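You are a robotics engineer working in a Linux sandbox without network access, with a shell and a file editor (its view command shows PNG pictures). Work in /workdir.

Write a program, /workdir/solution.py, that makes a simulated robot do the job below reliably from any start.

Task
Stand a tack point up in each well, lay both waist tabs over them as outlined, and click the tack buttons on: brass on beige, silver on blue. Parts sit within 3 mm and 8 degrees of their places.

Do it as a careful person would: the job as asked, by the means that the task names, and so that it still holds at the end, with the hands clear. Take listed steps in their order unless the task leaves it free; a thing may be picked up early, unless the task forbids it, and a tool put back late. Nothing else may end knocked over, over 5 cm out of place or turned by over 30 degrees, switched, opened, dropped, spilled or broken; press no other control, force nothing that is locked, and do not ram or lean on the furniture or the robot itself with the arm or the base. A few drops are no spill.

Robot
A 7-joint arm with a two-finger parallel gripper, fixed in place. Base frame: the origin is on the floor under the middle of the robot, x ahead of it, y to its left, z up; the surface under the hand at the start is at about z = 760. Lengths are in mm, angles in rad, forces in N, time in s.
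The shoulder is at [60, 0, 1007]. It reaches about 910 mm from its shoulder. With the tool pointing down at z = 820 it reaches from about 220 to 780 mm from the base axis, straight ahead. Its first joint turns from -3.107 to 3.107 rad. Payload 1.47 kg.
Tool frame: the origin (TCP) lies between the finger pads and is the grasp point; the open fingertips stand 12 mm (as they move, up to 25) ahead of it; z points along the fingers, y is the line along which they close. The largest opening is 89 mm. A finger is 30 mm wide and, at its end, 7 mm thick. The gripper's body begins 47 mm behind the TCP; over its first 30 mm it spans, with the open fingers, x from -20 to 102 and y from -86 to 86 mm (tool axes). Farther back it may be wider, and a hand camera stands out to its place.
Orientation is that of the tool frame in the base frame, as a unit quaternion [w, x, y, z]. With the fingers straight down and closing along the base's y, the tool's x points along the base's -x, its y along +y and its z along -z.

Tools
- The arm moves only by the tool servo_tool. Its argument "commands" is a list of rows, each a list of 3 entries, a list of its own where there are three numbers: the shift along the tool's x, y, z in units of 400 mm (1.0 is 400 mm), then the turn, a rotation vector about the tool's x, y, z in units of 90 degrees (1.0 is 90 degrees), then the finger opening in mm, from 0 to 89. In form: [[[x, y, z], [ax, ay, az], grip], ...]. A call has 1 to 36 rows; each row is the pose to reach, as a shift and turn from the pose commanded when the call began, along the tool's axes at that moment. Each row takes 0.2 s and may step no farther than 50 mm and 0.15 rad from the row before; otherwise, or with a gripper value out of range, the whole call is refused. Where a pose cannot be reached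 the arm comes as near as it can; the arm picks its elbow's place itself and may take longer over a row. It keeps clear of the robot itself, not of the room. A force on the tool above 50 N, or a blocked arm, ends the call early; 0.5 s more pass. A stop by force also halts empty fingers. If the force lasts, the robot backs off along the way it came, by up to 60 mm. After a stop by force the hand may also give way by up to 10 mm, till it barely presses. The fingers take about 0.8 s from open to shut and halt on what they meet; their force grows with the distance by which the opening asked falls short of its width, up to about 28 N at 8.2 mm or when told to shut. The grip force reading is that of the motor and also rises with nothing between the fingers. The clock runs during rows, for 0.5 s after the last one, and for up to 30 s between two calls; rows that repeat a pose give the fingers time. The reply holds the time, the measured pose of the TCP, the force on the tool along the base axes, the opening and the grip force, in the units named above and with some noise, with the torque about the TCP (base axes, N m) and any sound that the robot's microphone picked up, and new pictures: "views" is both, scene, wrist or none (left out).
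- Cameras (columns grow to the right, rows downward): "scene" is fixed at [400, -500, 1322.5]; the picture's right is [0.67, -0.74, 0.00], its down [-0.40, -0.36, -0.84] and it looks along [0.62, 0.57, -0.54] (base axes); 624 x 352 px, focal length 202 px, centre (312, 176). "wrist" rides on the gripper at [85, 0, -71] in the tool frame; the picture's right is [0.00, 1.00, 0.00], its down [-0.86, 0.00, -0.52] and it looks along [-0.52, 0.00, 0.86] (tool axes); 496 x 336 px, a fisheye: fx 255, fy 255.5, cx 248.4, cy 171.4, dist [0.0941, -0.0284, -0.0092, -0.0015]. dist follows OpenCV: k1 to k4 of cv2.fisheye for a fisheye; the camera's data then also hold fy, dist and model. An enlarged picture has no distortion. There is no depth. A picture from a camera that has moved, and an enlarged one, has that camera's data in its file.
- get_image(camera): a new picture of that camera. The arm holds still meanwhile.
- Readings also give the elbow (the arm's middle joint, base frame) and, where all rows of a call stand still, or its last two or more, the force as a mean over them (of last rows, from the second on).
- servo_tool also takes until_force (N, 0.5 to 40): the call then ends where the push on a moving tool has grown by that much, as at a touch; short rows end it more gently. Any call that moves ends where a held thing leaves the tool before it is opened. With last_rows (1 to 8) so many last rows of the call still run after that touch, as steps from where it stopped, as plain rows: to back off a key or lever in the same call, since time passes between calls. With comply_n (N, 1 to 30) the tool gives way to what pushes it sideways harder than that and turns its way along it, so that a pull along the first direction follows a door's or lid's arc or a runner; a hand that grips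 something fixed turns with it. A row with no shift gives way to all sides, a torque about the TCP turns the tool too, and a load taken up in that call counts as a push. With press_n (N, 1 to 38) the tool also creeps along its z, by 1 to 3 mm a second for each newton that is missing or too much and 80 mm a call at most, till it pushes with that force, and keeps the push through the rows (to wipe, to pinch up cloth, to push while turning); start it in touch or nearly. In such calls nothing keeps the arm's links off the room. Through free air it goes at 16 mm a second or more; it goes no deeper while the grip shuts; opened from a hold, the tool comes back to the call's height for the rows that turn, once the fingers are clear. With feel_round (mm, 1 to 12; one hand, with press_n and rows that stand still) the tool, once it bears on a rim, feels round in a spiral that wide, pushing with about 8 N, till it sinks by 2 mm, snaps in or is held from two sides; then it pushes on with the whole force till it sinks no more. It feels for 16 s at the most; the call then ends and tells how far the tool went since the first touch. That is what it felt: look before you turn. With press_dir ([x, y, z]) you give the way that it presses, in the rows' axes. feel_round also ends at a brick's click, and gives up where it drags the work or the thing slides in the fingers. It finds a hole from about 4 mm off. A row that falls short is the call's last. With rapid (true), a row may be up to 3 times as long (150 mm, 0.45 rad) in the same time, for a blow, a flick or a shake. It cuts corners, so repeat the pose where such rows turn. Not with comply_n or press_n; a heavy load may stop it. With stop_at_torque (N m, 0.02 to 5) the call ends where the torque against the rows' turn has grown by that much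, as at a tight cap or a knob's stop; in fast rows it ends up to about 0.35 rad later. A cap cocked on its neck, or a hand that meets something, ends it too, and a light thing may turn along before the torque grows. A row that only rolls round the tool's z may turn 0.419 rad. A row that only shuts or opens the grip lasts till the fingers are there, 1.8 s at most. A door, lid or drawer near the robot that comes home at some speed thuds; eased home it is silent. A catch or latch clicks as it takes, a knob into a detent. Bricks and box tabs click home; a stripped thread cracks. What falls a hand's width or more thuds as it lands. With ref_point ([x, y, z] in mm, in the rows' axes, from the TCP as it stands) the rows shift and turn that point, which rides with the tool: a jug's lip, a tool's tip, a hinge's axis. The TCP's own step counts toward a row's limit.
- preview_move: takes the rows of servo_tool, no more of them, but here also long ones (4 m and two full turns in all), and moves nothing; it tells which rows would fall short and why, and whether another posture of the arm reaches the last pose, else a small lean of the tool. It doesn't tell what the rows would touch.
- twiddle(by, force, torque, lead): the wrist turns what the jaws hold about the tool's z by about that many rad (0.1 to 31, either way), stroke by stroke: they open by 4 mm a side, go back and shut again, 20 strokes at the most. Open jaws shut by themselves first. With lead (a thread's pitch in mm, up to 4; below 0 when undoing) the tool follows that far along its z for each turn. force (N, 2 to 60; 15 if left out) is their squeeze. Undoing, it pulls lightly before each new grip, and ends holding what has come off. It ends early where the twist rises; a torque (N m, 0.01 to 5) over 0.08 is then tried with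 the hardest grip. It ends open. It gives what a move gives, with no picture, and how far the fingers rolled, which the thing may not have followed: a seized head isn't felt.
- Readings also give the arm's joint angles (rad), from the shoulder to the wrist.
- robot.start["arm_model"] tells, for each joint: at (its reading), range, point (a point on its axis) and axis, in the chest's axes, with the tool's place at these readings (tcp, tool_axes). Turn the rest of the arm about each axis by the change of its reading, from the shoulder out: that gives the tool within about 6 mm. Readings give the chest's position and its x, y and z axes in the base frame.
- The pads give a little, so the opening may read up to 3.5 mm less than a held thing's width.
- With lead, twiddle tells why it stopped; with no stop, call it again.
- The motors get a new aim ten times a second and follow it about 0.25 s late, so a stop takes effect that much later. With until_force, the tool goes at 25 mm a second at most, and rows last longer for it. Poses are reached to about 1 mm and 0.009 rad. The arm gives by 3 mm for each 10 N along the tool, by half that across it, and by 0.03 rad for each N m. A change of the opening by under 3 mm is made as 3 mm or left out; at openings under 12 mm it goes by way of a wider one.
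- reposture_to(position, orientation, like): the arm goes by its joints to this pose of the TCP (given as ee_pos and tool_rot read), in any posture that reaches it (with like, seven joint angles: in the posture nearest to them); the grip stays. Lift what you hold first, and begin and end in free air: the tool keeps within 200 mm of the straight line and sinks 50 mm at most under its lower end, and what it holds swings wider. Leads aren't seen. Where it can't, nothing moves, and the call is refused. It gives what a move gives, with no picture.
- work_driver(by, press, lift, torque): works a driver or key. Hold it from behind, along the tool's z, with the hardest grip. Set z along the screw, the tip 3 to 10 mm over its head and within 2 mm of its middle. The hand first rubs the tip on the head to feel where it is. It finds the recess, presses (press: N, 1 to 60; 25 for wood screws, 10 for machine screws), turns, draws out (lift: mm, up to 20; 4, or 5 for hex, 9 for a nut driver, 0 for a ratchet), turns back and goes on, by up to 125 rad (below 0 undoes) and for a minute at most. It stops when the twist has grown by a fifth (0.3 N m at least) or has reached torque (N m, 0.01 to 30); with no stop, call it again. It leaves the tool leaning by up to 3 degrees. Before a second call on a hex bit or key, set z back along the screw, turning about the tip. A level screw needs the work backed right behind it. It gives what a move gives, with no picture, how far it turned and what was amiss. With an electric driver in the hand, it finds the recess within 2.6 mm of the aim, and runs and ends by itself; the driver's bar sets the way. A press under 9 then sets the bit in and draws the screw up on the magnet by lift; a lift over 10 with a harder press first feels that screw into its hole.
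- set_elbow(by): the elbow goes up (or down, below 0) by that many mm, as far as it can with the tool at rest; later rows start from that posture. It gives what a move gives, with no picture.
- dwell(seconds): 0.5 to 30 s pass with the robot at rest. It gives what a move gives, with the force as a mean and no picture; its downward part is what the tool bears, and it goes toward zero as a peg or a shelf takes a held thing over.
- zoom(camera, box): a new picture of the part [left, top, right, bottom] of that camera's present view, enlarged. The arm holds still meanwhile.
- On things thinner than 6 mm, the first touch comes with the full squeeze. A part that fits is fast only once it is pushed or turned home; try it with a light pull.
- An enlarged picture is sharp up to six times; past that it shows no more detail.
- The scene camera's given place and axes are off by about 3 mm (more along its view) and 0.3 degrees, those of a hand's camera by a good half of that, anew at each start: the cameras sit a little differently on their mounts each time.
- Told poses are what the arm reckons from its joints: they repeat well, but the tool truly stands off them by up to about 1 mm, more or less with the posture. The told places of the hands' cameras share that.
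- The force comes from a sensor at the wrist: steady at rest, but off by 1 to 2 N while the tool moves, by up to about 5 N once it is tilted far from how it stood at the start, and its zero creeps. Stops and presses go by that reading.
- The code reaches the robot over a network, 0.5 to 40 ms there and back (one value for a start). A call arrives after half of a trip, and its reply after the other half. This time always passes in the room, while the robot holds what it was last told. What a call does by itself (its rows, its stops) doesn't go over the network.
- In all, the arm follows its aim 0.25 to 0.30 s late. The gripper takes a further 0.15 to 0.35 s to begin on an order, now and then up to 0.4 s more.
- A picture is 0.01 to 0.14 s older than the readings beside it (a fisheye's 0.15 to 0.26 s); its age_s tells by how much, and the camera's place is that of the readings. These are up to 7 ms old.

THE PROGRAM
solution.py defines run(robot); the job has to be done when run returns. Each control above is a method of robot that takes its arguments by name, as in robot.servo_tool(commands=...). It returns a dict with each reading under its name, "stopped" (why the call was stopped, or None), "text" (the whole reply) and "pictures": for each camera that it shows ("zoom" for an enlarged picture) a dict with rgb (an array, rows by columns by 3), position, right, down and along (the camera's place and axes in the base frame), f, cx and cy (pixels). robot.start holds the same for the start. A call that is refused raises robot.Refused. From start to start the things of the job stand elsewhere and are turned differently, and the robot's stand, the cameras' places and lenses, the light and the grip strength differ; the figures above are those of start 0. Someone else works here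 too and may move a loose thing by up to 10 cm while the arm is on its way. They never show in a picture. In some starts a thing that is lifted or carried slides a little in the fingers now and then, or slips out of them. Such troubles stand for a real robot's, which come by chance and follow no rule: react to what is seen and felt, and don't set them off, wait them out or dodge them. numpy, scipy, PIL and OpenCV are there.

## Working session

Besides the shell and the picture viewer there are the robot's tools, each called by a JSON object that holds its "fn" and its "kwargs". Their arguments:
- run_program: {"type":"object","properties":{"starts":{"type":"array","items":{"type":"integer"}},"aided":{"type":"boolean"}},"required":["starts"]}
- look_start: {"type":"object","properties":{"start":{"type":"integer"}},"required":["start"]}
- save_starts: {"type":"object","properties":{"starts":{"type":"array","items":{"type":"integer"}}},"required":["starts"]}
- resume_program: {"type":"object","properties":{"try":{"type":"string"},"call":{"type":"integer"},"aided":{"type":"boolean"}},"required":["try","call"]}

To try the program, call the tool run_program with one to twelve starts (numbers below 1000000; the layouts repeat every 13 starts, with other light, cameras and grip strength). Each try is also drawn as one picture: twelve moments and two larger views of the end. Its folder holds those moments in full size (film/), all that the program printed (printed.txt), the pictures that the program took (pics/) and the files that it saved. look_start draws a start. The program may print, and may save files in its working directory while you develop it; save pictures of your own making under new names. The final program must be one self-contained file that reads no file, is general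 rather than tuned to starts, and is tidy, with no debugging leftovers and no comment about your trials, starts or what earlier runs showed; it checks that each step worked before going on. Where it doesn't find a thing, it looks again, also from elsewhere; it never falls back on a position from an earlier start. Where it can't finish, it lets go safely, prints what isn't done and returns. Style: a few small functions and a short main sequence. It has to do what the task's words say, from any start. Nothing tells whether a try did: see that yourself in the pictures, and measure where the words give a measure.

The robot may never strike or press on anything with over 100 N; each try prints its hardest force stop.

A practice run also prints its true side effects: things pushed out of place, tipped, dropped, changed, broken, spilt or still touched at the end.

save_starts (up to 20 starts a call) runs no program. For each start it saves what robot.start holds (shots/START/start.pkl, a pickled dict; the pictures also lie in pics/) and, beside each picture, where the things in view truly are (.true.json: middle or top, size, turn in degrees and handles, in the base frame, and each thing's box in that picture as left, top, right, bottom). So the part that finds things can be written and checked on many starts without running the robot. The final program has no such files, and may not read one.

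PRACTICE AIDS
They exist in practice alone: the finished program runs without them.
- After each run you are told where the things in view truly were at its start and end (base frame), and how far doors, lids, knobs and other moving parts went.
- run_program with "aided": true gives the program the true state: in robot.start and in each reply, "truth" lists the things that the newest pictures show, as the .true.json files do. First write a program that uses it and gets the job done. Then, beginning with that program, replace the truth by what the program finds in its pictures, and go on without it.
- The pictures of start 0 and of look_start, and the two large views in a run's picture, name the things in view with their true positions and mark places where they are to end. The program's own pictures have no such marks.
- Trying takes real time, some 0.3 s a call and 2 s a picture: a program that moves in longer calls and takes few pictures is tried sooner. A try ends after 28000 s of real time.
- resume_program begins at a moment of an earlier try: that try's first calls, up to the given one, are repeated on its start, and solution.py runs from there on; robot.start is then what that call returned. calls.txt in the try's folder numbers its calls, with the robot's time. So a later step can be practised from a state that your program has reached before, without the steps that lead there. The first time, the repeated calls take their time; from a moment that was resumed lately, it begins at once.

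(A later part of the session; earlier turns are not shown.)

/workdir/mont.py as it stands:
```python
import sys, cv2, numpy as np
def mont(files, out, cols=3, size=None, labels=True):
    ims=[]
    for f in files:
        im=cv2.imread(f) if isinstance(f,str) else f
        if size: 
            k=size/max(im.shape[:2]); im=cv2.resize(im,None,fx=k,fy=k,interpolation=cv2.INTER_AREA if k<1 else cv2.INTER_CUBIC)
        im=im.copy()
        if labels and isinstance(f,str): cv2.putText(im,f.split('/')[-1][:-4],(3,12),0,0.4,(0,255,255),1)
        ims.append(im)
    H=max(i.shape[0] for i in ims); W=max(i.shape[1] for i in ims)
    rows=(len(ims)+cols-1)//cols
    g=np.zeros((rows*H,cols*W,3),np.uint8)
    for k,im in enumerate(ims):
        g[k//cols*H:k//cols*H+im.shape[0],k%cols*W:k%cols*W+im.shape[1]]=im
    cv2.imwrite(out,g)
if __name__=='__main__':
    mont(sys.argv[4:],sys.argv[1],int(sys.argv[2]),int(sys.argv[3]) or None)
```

View /workdir/v/a.png

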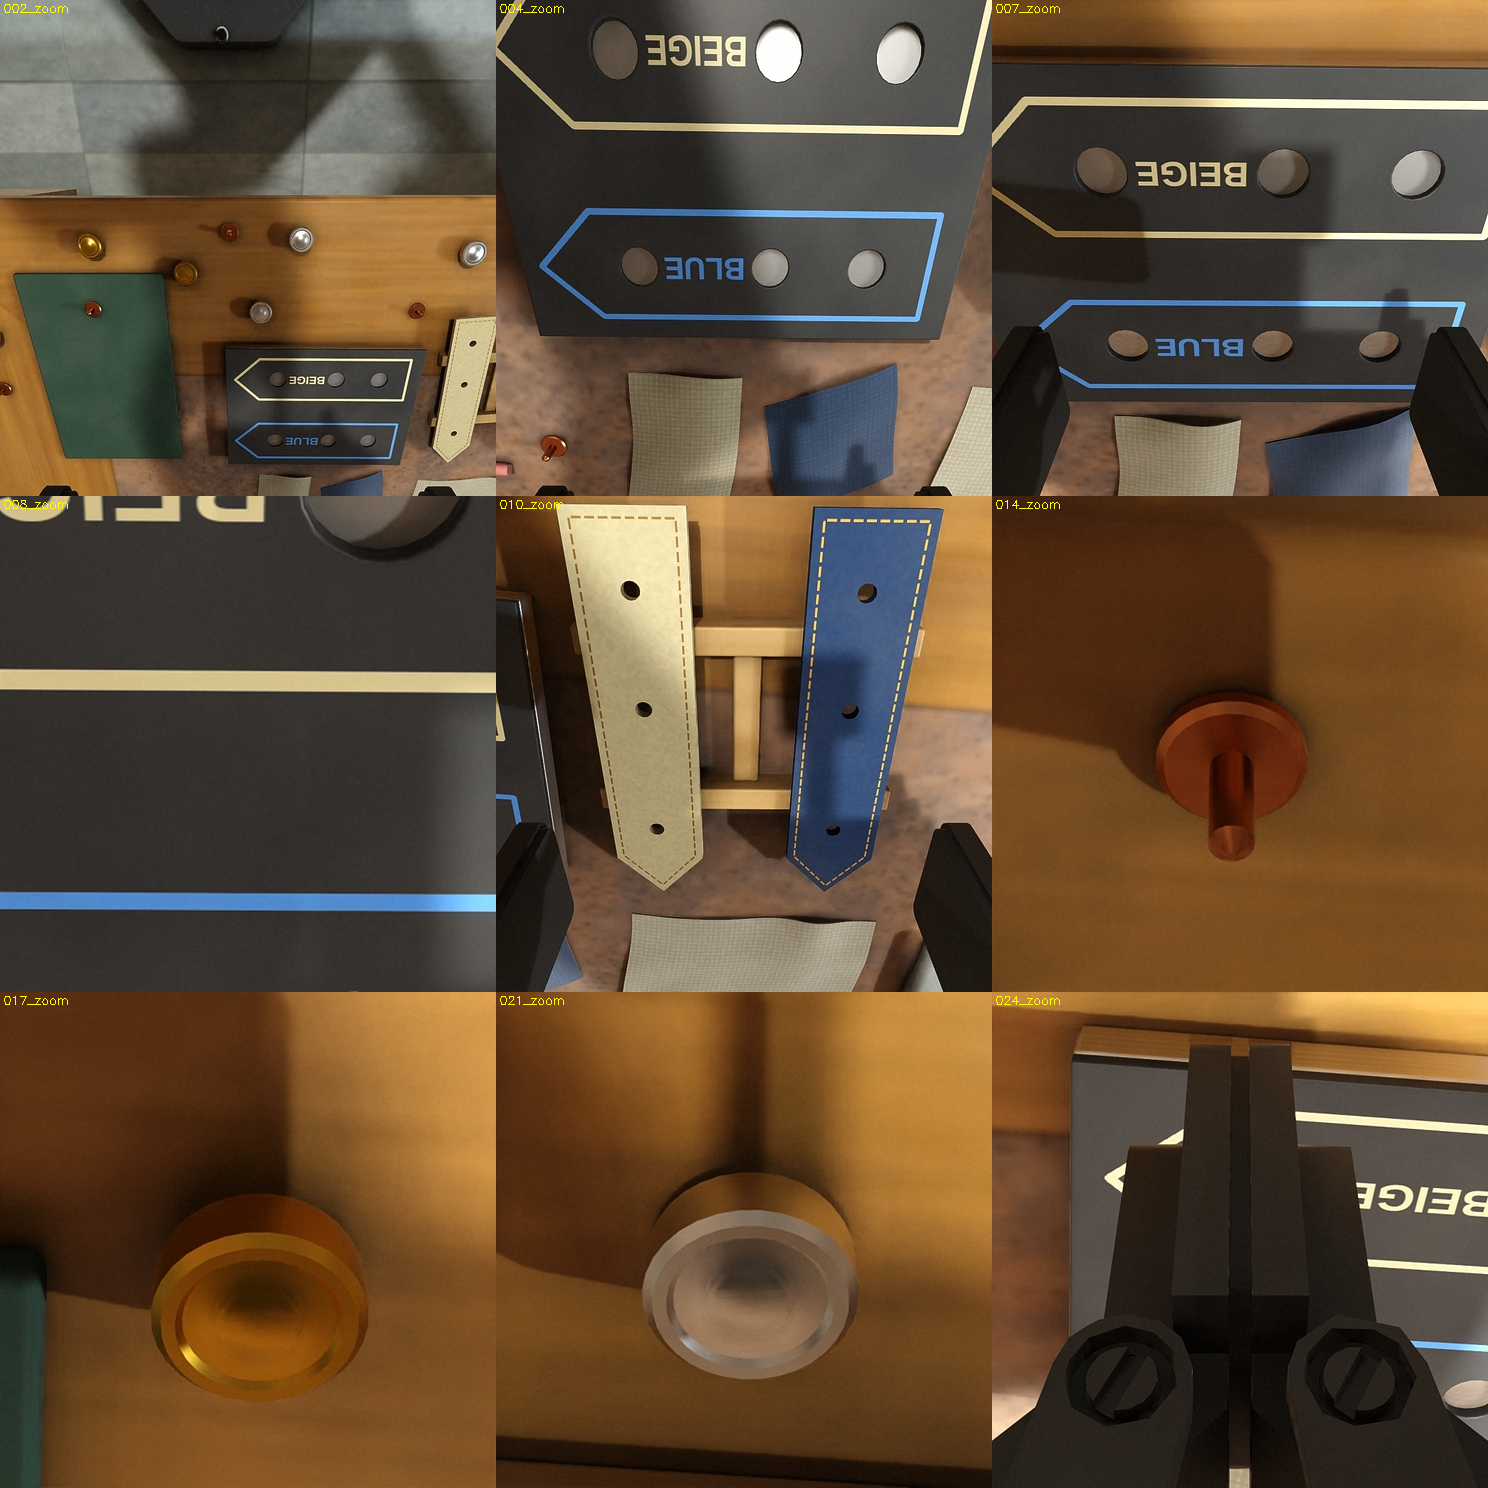

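View /workdir/v/b.png

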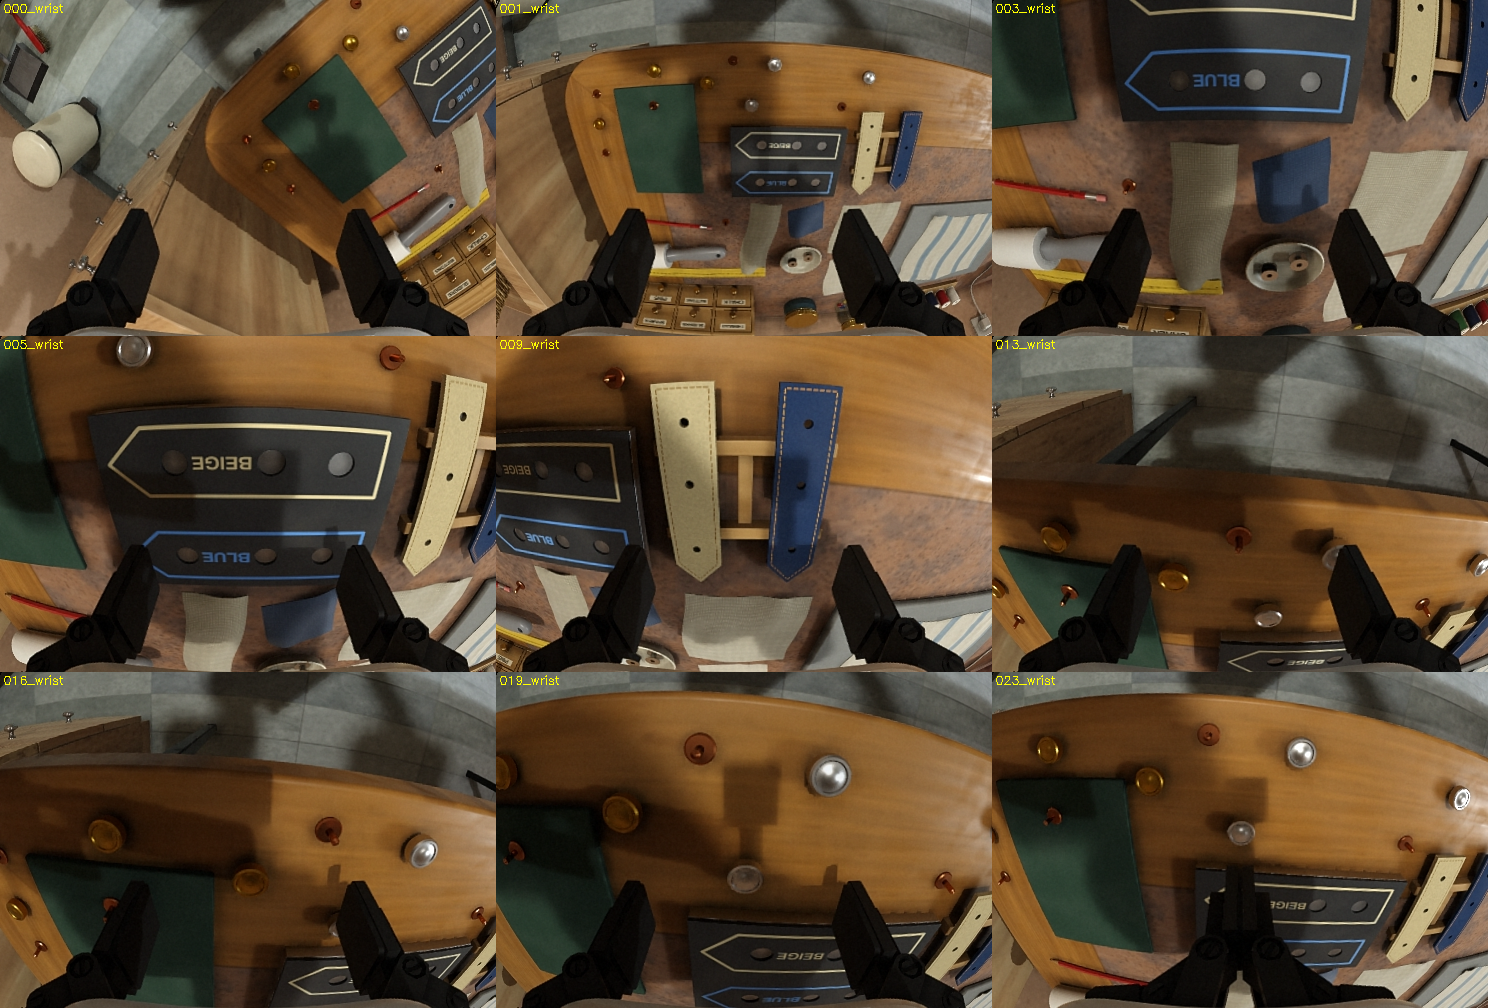

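```bash
cd /workdir; cat > base.py <<'E'
import numpy as np, cv2, pickle
from scipy.spatial.transform import Rotation as Rot

def rot_of(q):
    return Rot.from_quat([q[1], q[2], q[3], q[0]]).as_matrix()

def attitude(yaw, pitch=0.0):
    c, s = np.cos(yaw), np.sin(yaw)
    return np.array([[-c, -s, 0], [-s, c, 0], [0, 0, -1.]]) @ Rot.from_rotvec([0, pitch, 0]).as_matrix()

def usable(yaw, p):
    mid = np.arctan2(p[1], p[0]) - np.pi
    return mid + (yaw - mid + np.pi) % (2 * np.pi) - np.pi

def project(cam, P):
    d = np.asarray(P, float) - cam['position']
    x, y, z = d @ cam['right'], d @ cam['down'], d @ cam['along']
    if 'dist' in cam:
        r = np.hypot(x, y) + 1e-9; t = np.arctan2(r, z); k = cam['dist']
        g = t * (1 + k[0] * t**2 + k[1] * t**4 + k[2] * t**6 + k[3] * t**8) / r
    else:
        g = 1 / np.maximum(z, 1e-3)
    return np.stack([cam['cx'] + cam['f'] * x * g, cam['cy'] + cam.get('fy', cam['f']) * y * g], -1)

CAM = np.array([85., 0, -71]); CAMDIR = np.array([-0.518, 0, 0.855])
class Arm:
    def __init__(s, robot):
        s.robot = robot; s.take(robot.start); s.grip = min(89., s.r['opening'])
        s.cp, s.cR = s.p.copy(), s.R.copy()
        s.yaw = usable(np.arctan2(-s.R[0, 1], s.R[1, 1]), s.p); s.pitch = -np.arcsin(-s.R[2, 0])
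        w = robot.start['pictures']['wrist']; s.lens = {k: w[k] for k in ('f', 'fy', 'cx', 'cy', 'dist')}
        s.campos = s.R.T @ (w['position'] - s.p); s.camrot = s.R.T @ np.array([w['right'], w['down'], w['along']]).T
    def take(s, r):
        s.r = r; s.p = np.array(r['ee_pos'], float); s.R = rot_of(r['tool_rot']); return r
    def cam(s):
        A = s.R @ s.camrot
        return dict(s.lens, position=s.p + s.R @ s.campos, right=A[:, 0], down=A[:, 1], along=A[:, 2])
    def go(s, p, yaw=None, pitch=None, g=None, step=45., hold=0, **kw):
        p = np.array(p, float)
        yaw = s.yaw if yaw is None else usable(yaw, p); pitch = s.pitch if pitch is None else pitch
        s.grip = s.grip if g is None else g
        n = int(np.ceil(max(np.linalg.norm(p - s.cp) / step, np.hypot(yaw - s.yaw, pitch - s.pitch) / 0.135, 1)))
        way = [(s.cp + (p - s.cp) * k / n, s.yaw + (yaw - s.yaw) * k / n, s.pitch + (pitch - s.pitch) * k / n) for k in range(1, n + 1)]
        way += [way[-1]] * hold
        while way:
            part, way = way[:20], way[20:]
            rows = [[list(s.cR.T @ (q - s.cp) / 400), list(Rot.from_matrix(s.cR.T @ attitude(y, t)).as_rotvec() / (np.pi / 2)), float(s.grip)] for q, y, t in part]
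            s.take(s.robot.servo_tool(commands=rows, **(kw if not way else {k: v for k, v in kw.items() if k != 'views'})))
            s.cp, s.yaw, s.pitch = part[-1]; s.cR = attitude(s.yaw, s.pitch)
            if s.r['stopped']:
                print('STOPPED', s.r['stopped']); s.cp, s.cR = s.p.copy(), s.R.copy(); break
        return s.r
    def face(s, P, yaw, pitch, dist, **kw):
        R = attitude(yaw, pitch)
        return s.go(np.array(P) - R @ (CAM + dist * CAMDIR), yaw, pitch, **kw)
    def zoom(s, P, half):
        c = s.cam(); u, v = project(c, P)
        h = half * c['f'] / np.linalg.norm(np.array(P) - c['position'])
        box = [max(u - h, 0), max(v - h, 0), min(u + h, 496), min(v + h, 336)]
        return s.robot.zoom(camera='wrist', box=[int(round(b)) for b in box])['pictures']['zoom']
E
cat > exp2.py <<'E'
def run(robot):
    a = Arm(robot); log = []
    J = np.array([365, 531, 773.])
    a.go([330, 400, 1050])
    def snap(tag, P, half):
        pic = a.zoom(P, half); log.append((tag, pic, a.p.copy(), a.R.copy(), a.r['joint angles']))
        print(tag, np.round(a.p - a.cp, 2), np.round(Rot.from_matrix(a.R @ a.cR.T).as_rotvec(), 4), a.r['joint angles'])
    for yaw, pitch, d in [(30, 31, 220), (-45, 31, 220), (-45, 0, 200), (-90, 10, 200), (-135, 0, 200), (-135, 20, 300), (-180, 0, 200), (-225, 0, 220), (-225, 31, 200), (-270, 10, 200)]:
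        a.face(J, np.radians(yaw), np.radians(pitch), d)
        snap('jig', J, 100)
    for dx in (-40, 5, 50):
        P = J + np.array([0.707, -0.707, 0]) * dx - np.array([0.707, 0.707, 0]) * 31
        a.face(P, np.radians(-225), np.radians(0), 150); snap('well', P, 15)
    a.go(a.cp + [0, 0, 60])
    T = np.array([232, 634, 776.])
    for yaw, pitch, d in [(-220, 31, 220), (-130, 0, 200), (-40, 10, 200), (40, 31, 200)]:
        a.face(T, np.radians(yaw), np.radians(pitch), d); snap('tab', T, 90)
    a.go(a.cp + [0, 0, 60])
    for P in ([312, 360, 767], [276, 403, 765], [360, 355, 765]):
        for yaw, pitch, d in [(30, 31, 180), (30, -15, 170), (-60, -15, 170)]:
            a.face(P, np.radians(yaw), np.radians(pitch), d); snap('part', P, 14)
    a.go(a.cp + [0, 0, 80], pitch=0)
    for g in (89, 60, 40, 20, 0):
        a.go(a.cp, g=g); print(g, a.r['opening'], a.r['finger_force'])
        log.append(('finger', a.zoom(a.p + a.R @ [0, 0, 10], 60), a.p.copy(), a.R.copy(), a.r['opening']))
    pickle.dump(log, open('log.pkl', 'wb'))
E
cat base.py exp2.py > solution.py
```

```text
(no output)
```

{"fn": "run_program", "kwargs": {"starts": [0], "aided": true}}

```text
start 0: the program ran to its end; ended at 68 s after 66 calls; force stops 0; side effects: none; picture: runs/004_start0/film.png
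truly, at the start (base frame, mm): button jig middle [365.0, 531.0, 766.0], turned -45.0 degrees; beige waist tab middle [260.0, 611.0, 774.0], turned 50.0 degrees; copper tack middle [438.0, 318.0, 773.0], turned -125.0 degrees; copper tack middle [312.0, 360.0, 767.0], turned -88.0 degrees; copper tack middle [568.0, 301.0, 767.0], turned -33.0 degrees; blue waist tab middle [205.0, 658.0, 774.0], turned 50.0 degrees; copper tack middle [489.0, 235.0, 767.0], turned -47.0 degrees; copper tack middle [243.0, 519.0, 767.0], turned -32.0 degrees; copper tack middle [531.0, 550.0, 767.0], turned -83.0 degrees; brass tack button middle [360.0, 355.0, 765.0], turned -33.0 degrees; brass tack button middle [525.0, 266.0, 765.0], turned 95.0 degrees; brass tack button middle [397.0, 288.0, 765.0], turned 72.0 degrees; silver tack button middle [276.0, 403.0, 765.0], turned -72.0 degrees; silver tack button middle [185.0, 508.0, 765.0], turned 15.0 degrees; silver tack button middle [339.0, 422.0, 765.0], turned 0.0 degrees; green button board middle [485.0, 365.0, 763.0], turned -45.0 degrees
truly, at the end (base frame, mm): button jig middle [365.0, 531.0, 766.0], turned -45.0 degrees; beige waist tab middle [260.0, 611.0, 774.0], turned 50.0 degrees; copper tack middle [438.0, 318.0, 773.0], turned -125.0 degrees; copper tack middle [312.0, 360.0, 767.0], turned -88.0 degrees; copper tack middle [568.0, 301.0, 767.0], turned -33.0 degrees; copper tack middle [489.0, 235.0, 767.0], turned -47.0 degrees; copper tack middle [243.0, 519.0, 767.0], turned -32.0 degrees; copper tack middle [531.0, 550.0, 767.0], turned -83.0 degrees; brass tack button middle [360.0, 355.0, 765.0], turned -33.0 degrees; brass tack button middle [525.0, 266.0, 765.0], turned 95.0 degrees; brass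 tack button middle [397.0, 288.0, 765.0], turned 72.0 degrees; silver tack button middle [276.0, 403.0, 765.0], turned -72.0 degrees; silver tack button middle [185.0, 508.0, 765.0], turned 15.0 degrees; silver tack button middle [339.0, 422.0, 765.0], turned 0.0 degrees; green button board middle [485.0, 365.0, 763.0], turned -45.0 degrees; tab rest middle [230.0, 632.0, 766.0], turned -40.0 degrees
3, 0.101, 1.73, -0.133, 0.934, -1.079]
jig [-13.3  -26.75  27.49] [ 0.0512 -0.0971 -0.1079] [1.023, 0.283, 0.023, 1.955, 0.005, 0.656, -0.429]
jig [-12.05 -28.25  29.8 ] [ 0.0443 -0.0965 -0.1032] [1.19, 0.435, -0.159, 1.681, 0.002, 0.948, 0.367]
jig [-23.02 -31.02  27.41] [ 0.0495 -0.0971 -0.1059] [1.304, 0.077, -0.197, 2.007, -0.309, 0.675, 0.628]
jig [-13.  -29.   30.2] [ 0.0501 -0.0981 -0.1041] [1.216, 0.401, -0.208, 1.737, 0.024, 0.923, 1.119]
jig [-16.88 -29.42  28.6 ] [ 0.0483 -0.098  -0.1051] [1.353, 0.337, -0.374, 1.799, 0.073, 0.939, 1.855]
jig [ -9.65 -24.45  26.7 ] [ 0.051  -0.0979 -0.1036] [1.585, 0.735, -0.429, 1.323, -0.257, 1.365, 2.224]
jig [-13.8  -28.05  26.99] [ 0.0482 -0.0931 -0.1055] [1.463, 0.536, -0.471, 1.555, 0.11, 1.18, 2.679]
well [ -7.34 -19.72  23.65] [ 0.0438 -0.0983 -0.1051] [1.417, 0.44, -0.286, 1.84, 0.061, 0.803, 2.009]
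well [-10.06 -23.51  24.15] [ 0.0464 -0.0972 -0.1069] [1.365, 0.379, -0.305, 1.93, 0.061, 0.766, 1.936]
well [-14.87 -25.89  25.95] [ 0.0498 -0.0943 -0.1024] [1.307, 0.328, -0.319, 2.0, 0.065, 0.74, 1.852]
tab [ 10.78 -27.31  18.81] [ 0.0768 -0.0622 -0.1099] [1.578, 1.185, -0.333, 0.426, -0.171, 1.812, 2.224]
tab [ 10.44 -30.25  21.5 ] [ 0.0788 -0.0648 -0.1049] [1.194, 0.602, 0.117, 1.433, -0.129, 1.021, 0.581]
tab [  9.13 -29.11  18.89] [ 0.0779 -0.067  -0.1076] [0.843, 0.536, 0.494, 1.644, -0.182, 0.845, -0.981]
tab [  6.06 -35.66  23.  ] [ 0.1166 -0.1116 -0.3488] [1.044, 1.258, 0.606, 0.318, -0.243, 1.829, -2.229]
part [-85.46 -43.22 -36.5 ] [ 0.1156 -0.1103 -0.3437] [-0.033, 0.321, 0.932, 2.313, 0.072, 0.895, -2.484]
part [-91.18 -23.6  -45.12] [ 0.1119 -0.1135 -0.3505] [-0.026, -0.384, 1.449, 2.859, 0.082, 0.143, -1.936]
part [-82.   -27.92 -40.02] [ 0.1142 -0.1137 -0.3498] [0.464, 0.15, 0.768, 2.443, -0.483, 0.754, -0.112]
part [-68.46 -33.32 -33.5 ] [ 0.1182 -0.1183 -0.3499] [0.187, 0.393, 0.833, 2.206, 0.058, 0.885, -2.363]
part [-74.58 -13.3  -42.02] [ 0.1158 -0.1125 -0.3499] [0.602, 0.066, 0.717, 2.606, -1.03, 0.447, -1.056]
part [-65.3  -18.22 -37.62] [ 0.1175 -0.1153 -0.3466] [0.688, 0.283, 0.644, 2.271, -0.52, 0.836, -0.016]
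part [-90.66 -58.52 -32.7 ] [ 0.1119 -0.1133 -0.3445] [0.108, 0.293, 0.689, 2.25, 0.115, 0.958, -2.615]
part [-96.08 -40.   -40.52] [ 0.1142 -0.1153 -0.3481] [-0.091, -0.305, 1.265, 2.889, -0.257, 0.075, -1.854]
part [-86.9  -44.22 -36.72] [ 0.1159 -0.1098 -0.3458] [-0.653, -0.414, 1.806, 2.48, 0.29, 0.667, -0.808]
89 88.7 0.1
60 60.1 0.1
40 40.0 0.1
20 20.1 0.0
0 0.0 22.8
```

```bash
cd /workdir; ls runs; R=$(ls -d runs/* | tail -1); ls $R; cat $R/printed.txt; python3 mont.py v/a.png 5 400 $(ls $R/pics/*zoom.png | head -17);  python3 mont.py v/b.png 5 400 $(ls $R/pics/*zoom.png | tail -14)
```

```text
002_start1
003_start0
004_start0
calls.txt
film
film.png
log.pkl
pics
printed.txt
solution.py
jig [-13.63 -30.84  30.41] [ 0.0438 -0.0983 -0.1075] [0.874, 1.173, 0.265, 0.353, -0.005, 1.997, -2.532]
jig [-17.99 -30.31  28.51] [ 0.0466 -0.0955 -0.1033] [0.625, 0.283, 0.236, 1.936, 0.585, 0.836, -1.813]
jig [-11.85 -25.35  26.8 ] [ 0.0461 -0.0928 -0.1006] [1.011, 0.403, 0.101, 1.73, -0.133, 0.934, -1.079]
jig [-13.3  -26.75  27.49] [ 0.0512 -0.0971 -0.1079] [1.023, 0.283, 0.023, 1.955, 0.005, 0.656, -0.429]
jig [-12.05 -28.25  29.8 ] [ 0.0443 -0.0965 -0.1032] [1.19, 0.435, -0.159, 1.681, 0.002, 0.948, 0.367]
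jig [-23.02 -31.02  27.41] [ 0.0495 -0.0971 -0.1059] [1.304, 0.077, -0.197, 2.007, -0.309, 0.675, 0.628]
jig [-13.  -29.   30.2] [ 0.0501 -0.0981 -0.1041] [1.216, 0.401, -0.208, 1.737, 0.024, 0.923, 1.119]
jig [-16.88 -29.42  28.6 ] [ 0.0483 -0.098  -0.1051] [1.353, 0.337, -0.374, 1.799, 0.073, 0.939, 1.855]
jig [ -9.65 -24.45  26.7 ] [ 0.051  -0.0979 -0.1036] [1.585, 0.735, -0.429, 1.323, -0.257, 1.365, 2.224]
jig [-13.8  -28.05  26.99] [ 0.0482 -0.0931 -0.1055] [1.463, 0.536, -0.471, 1.555, 0.11, 1.18, 2.679]
well [ -7.34 -19.72  23.65] [ 0.0438 -0.0983 -0.1051] [1.417, 0.44, -0.286, 1.84, 0.061, 0.803, 2.009]
well [-10.06 -23.51  24.15] [ 0.0464 -0.0972 -0.1069] [1.365, 0.379, -0.305, 1.93, 0.061, 0.766, 1.936]
well [-14.87 -25.89  25.95] [ 0.0498 -0.0943 -0.1024] [1.307, 0.328, -0.319, 2.0, 0.065, 0.74, 1.852]
tab [ 10.78 -27.31  18.81] [ 0.0768 -0.0622 -0.1099] [1.578, 1.185, -0.333, 0.426, -0.171, 1.812, 2.224]
tab [ 10.44 -30.25  21.5 ] [ 0.0788 -0.0648 -0.1049] [1.194, 0.602, 0.117, 1.433, -0.129, 1.021, 0.581]
tab [  9.13 -29.11  18.89] [ 0.0779 -0.067  -0.1076] [0.843, 0.536, 0.494, 1.644, -0.182, 0.845, -0.981]
tab [  6.06 -35.66  23.  ] [ 0.1166 -0.1116 -0.3488] [1.044, 1.258, 0.606, 0.318, -0.243, 1.829, -2.229]
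part [-85.46 -43.22 -36.5 ] [ 0.1156 -0.1103 -0.3437] [-0.033, 0.321, 0.932, 2.313, 0.072, 0.895, -2.484]
part [-91.18 -23.6  -45.12] [ 0.1119 -0.1135 -0.3505] [-0.026, -0.384, 1.449, 2.859, 0.082, 0.143, -1.936]
part [-82.   -27.92 -40.02] [ 0.1142 -0.1137 -0.3498] [0.464, 0.15, 0.768, 2.443, -0.483, 0.754, -0.112]
part [-68.46 -33.32 -33.5 ] [ 0.1182 -0.1183 -0.3499] [0.187, 0.393, 0.833, 2.206, 0.058, 0.885, -2.363]
part [-74.58 -13.3  -42.02] [ 0.1158 -0.1125 -0.3499] [0.602, 0.066, 0.717, 2.606, -1.03, 0.447, -1.056]
part [-65.3  -18.22 -37.62] [ 0.1175 -0.1153 -0.3466] [0.688, 0.283, 0.644, 2.271, -0.52, 0.836, -0.016]
part [-90.66 -58.52 -32.7 ] [ 0.1119 -0.1133 -0.3445] [0.108, 0.293, 0.689, 2.25, 0.115, 0.958, -2.615]
part [-96.08 -40.   -40.52] [ 0.1142 -0.1153 -0.3481] [-0.091, -0.305, 1.265, 2.889, -0.257, 0.075, -1.854]
part [-86.9  -44.22 -36.72] [ 0.1159 -0.1098 -0.3458] [-0.653, -0.414, 1.806, 2.48, 0.29, 0.667, -0.808]
89 88.7 0.1
60 60.1 0.1
40 40.0 0.1
20 20.1 0.0
0 0.0 22.8
```

View /workdir/v/a.png

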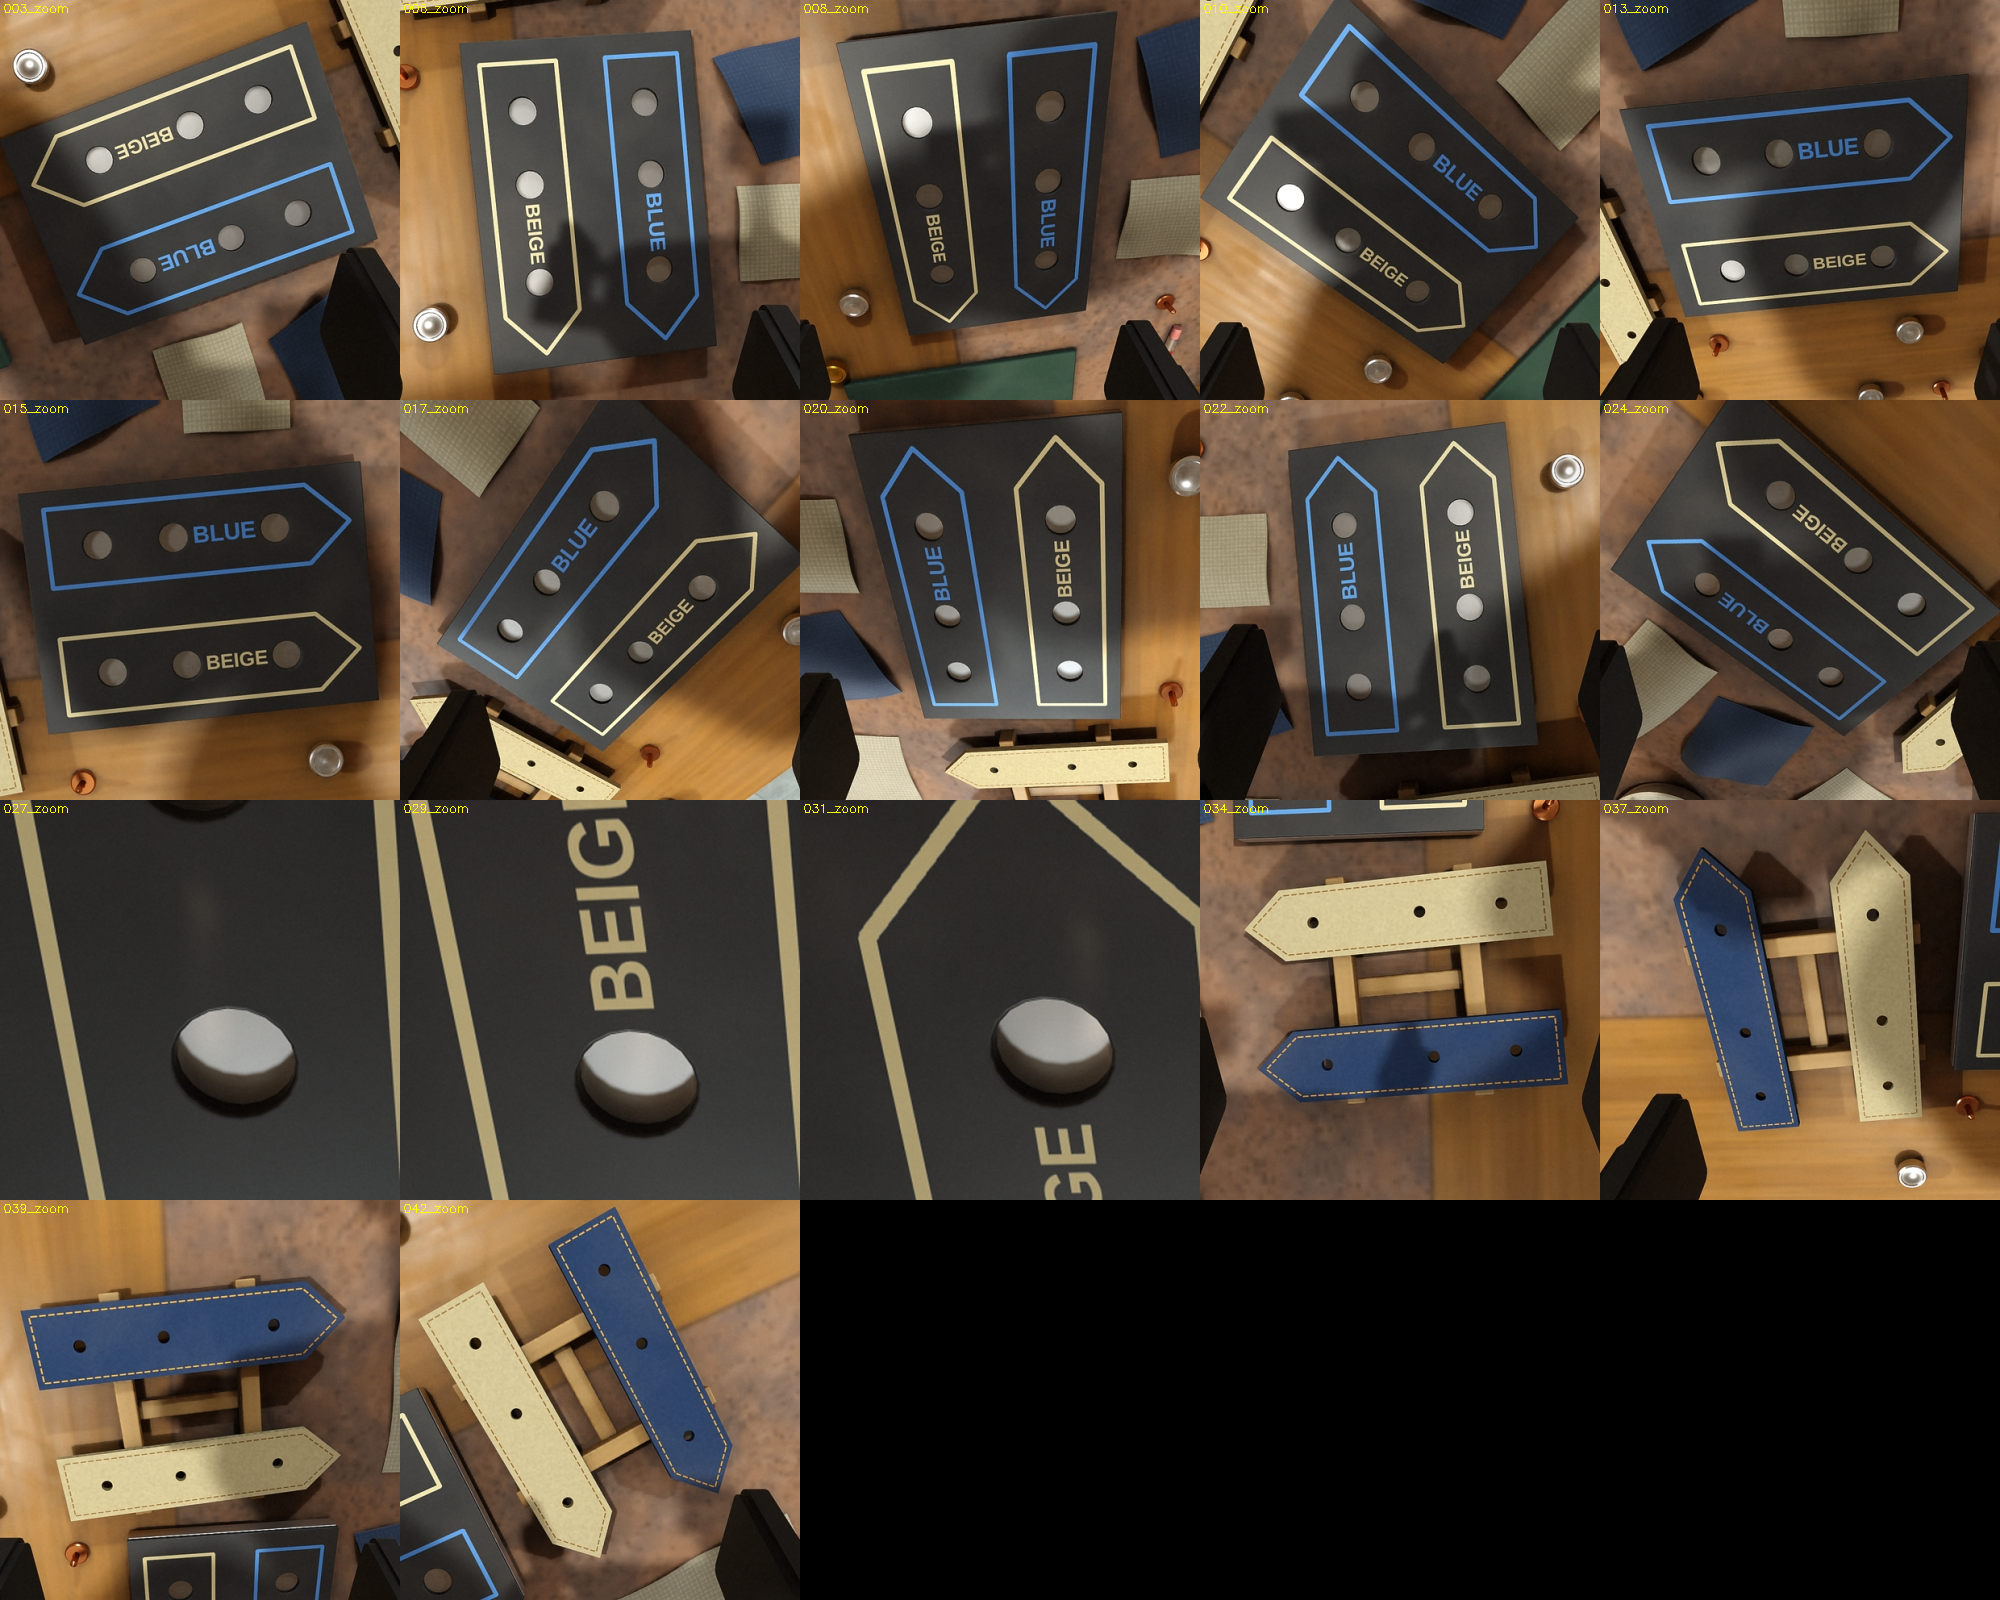

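View /workdir/v/b.png

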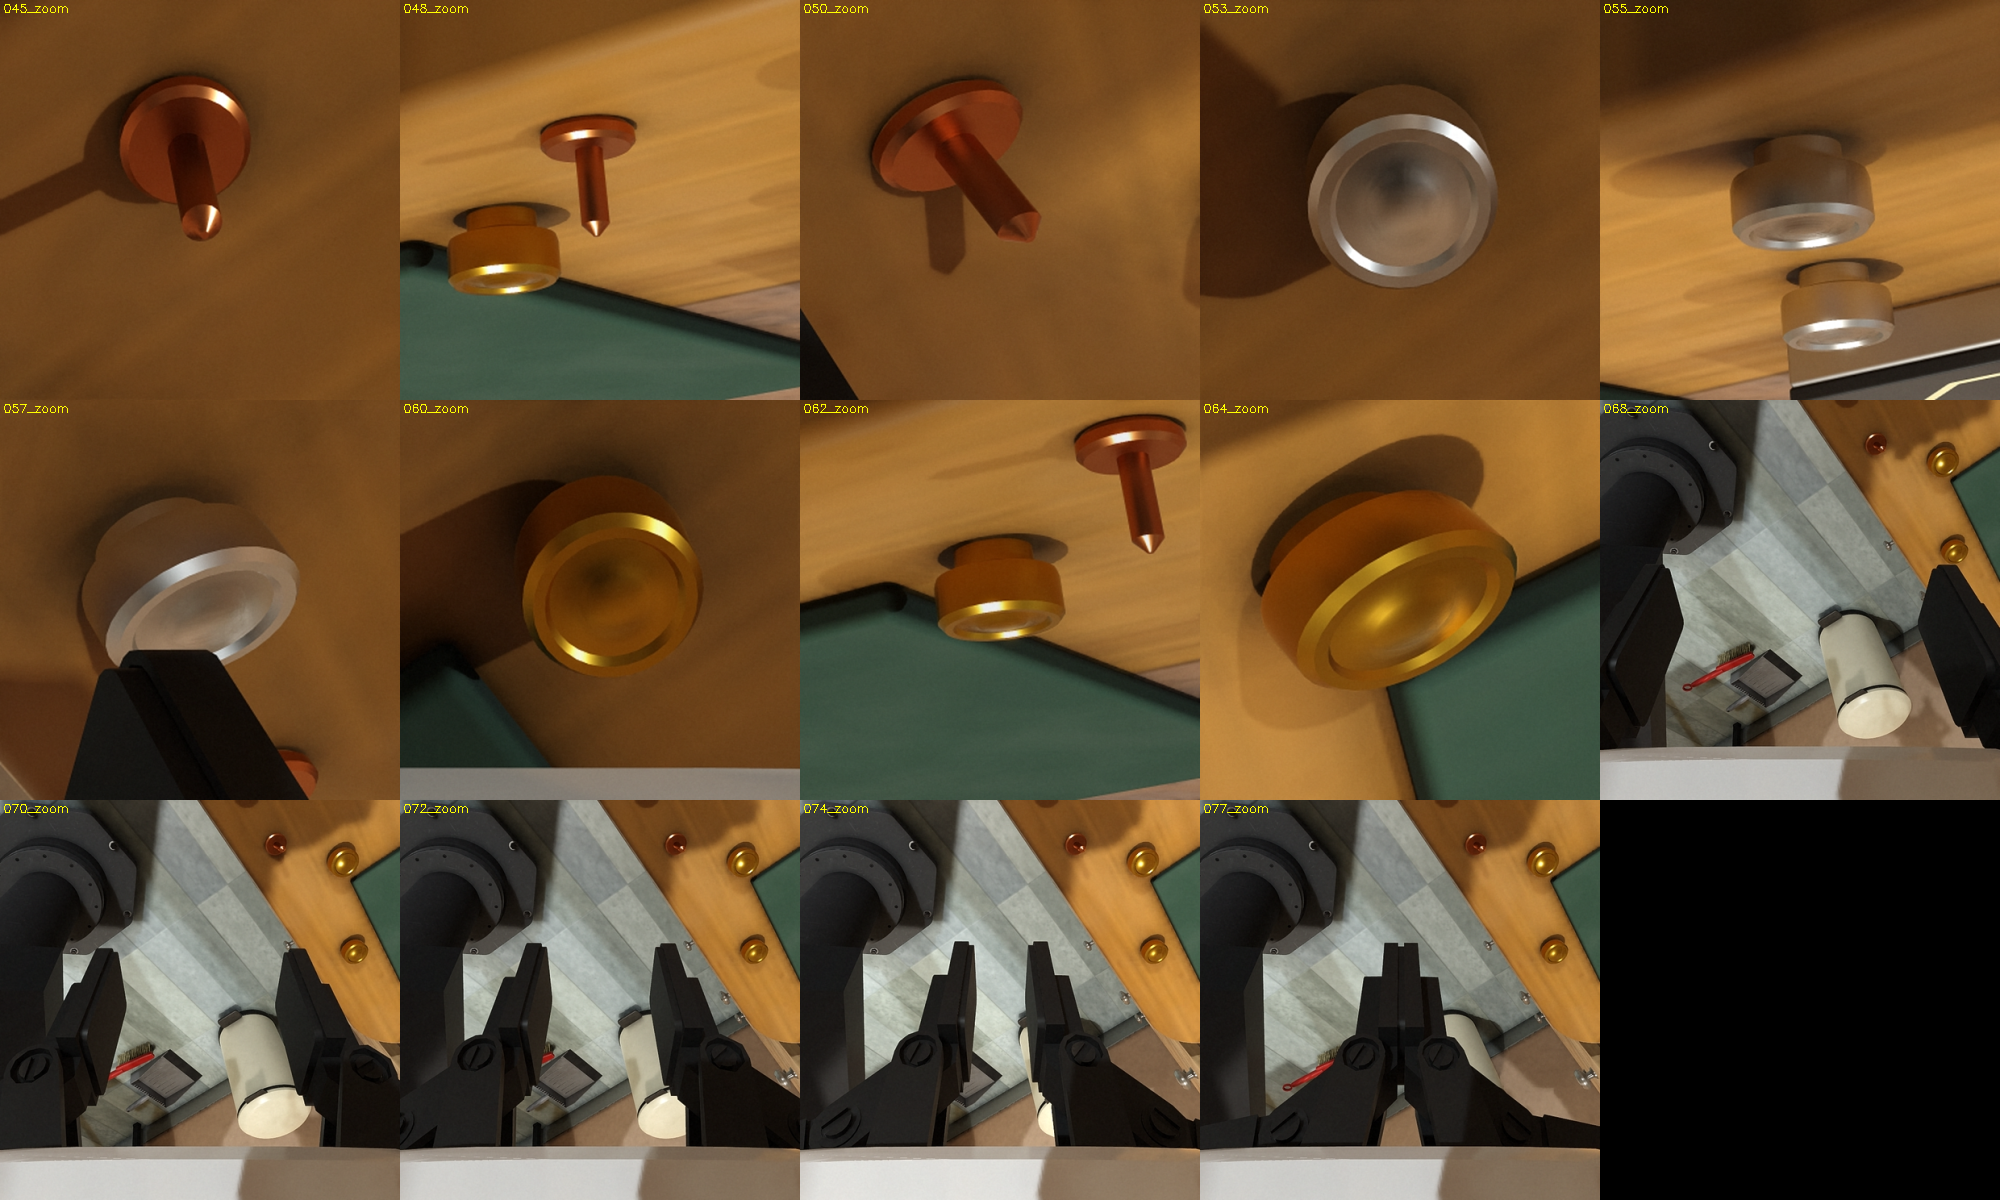

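```bash
cd /workdir; cat > dev.py <<'E'
import numpy as np, cv2, pickle, json, glob
from base import *
def load(f):
    c=json.load(open(f[:-4]+'.json'))
    for k in ('position','right','down','along','dist'):
        if k in c: c[k]=np.array(c[k])
    c['rgb']=cv2.imread(f)[:,:,::-1].copy(); return c
def rect(pic, c, yaw, w, h, s):
    xs=np.arange(-w/2,w/2,s); ys=np.arange(h/2,-h/2,-s)
    X,Y=np.meshgrid(xs,ys); co,si=np.cos(yaw),np.sin(yaw)
    P=np.stack([c[0]+co*X-si*Y,c[1]+si*X+co*Y,np.full_like(X,c[2])],-1)
    uv=project(pic,P).astype(np.float32)
    return cv2.remap(pic['rgb'],uv[...,0],uv[...,1],cv2.INTER_CUBIC)
def save(f,im): cv2.imwrite(f,np.ascontiguousarray(im[:,:,::-1]))
E
python3 -c "
from dev import *
L=pickle.load(open('runs/004_start0/log.pkl','rb'))
a=rect(L[1][1],[365,531,773],np.radians(-45),200,140,0.2)
b=rect(L[13][1],[232,634,776],np.radians(50),200,140,0.2)
save('v/a.png',np.vstack([a,b]))
print(L[1][1].keys())
for l in L[:12]:
    p=l[1]; A=np.array([p['right'],p['down'],p['along']]).T
    print(np.round(l[3].T@(p['position']-l[2]),2), np.round(Rot.from_matrix(l[3].T@A).as_rotvec(),4), p['f'],p['cx'],p['cy'])
"
```

```text
dict_keys(['position', 'right', 'down', 'along', 'f', 'cx', 'cy', 'age_s', 'rgb'])
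[ 85.21   0.52 -70.42] [-0.4261 -0.4253  1.5282] 555.7 194.9 220.9
[ 8.554e+01 -4.000e-02 -7.049e+01] [-0.4279 -0.4263  1.5289] 559.6 209.0 291.3
[ 85.83  -0.19 -70.6 ] [-0.4268 -0.4255  1.5303] 462.8 208.8 325.4
[ 85.19  -0.24 -70.58] [-0.4257 -0.4256  1.5292] 471.7 253.6 327.2
[ 84.77  -0.51 -70.74] [-0.4248 -0.4252  1.5288] 465.5 294.8 322.4
[ 84.85  -0.56 -70.69] [-0.4254 -0.4266  1.5277] 764.1 289.1 295.8
[ 84.56  -0.15 -70.88] [-0.425  -0.4277  1.528 ] 495.2 306.4 283.4
[ 84.5    0.2  -70.54] [-0.425  -0.4257  1.5289] 573.7 284.8 250.3
[ 8.444e+01 -4.000e-02 -7.123e+01] [-0.4249 -0.425   1.5276] 502.6 286.3 200.6
[ 84.6    0.65 -70.87] [-0.4244 -0.4249  1.5289] 522.9 245.0 217.6
[ 84.26   0.34 -70.75] [-0.4247 -0.4278  1.5274] 1850.3 364.0 254.5
[ 84.6    0.44 -70.78] [-0.4249 -0.4271  1.5285] 1850.3 404.2 250.9
```

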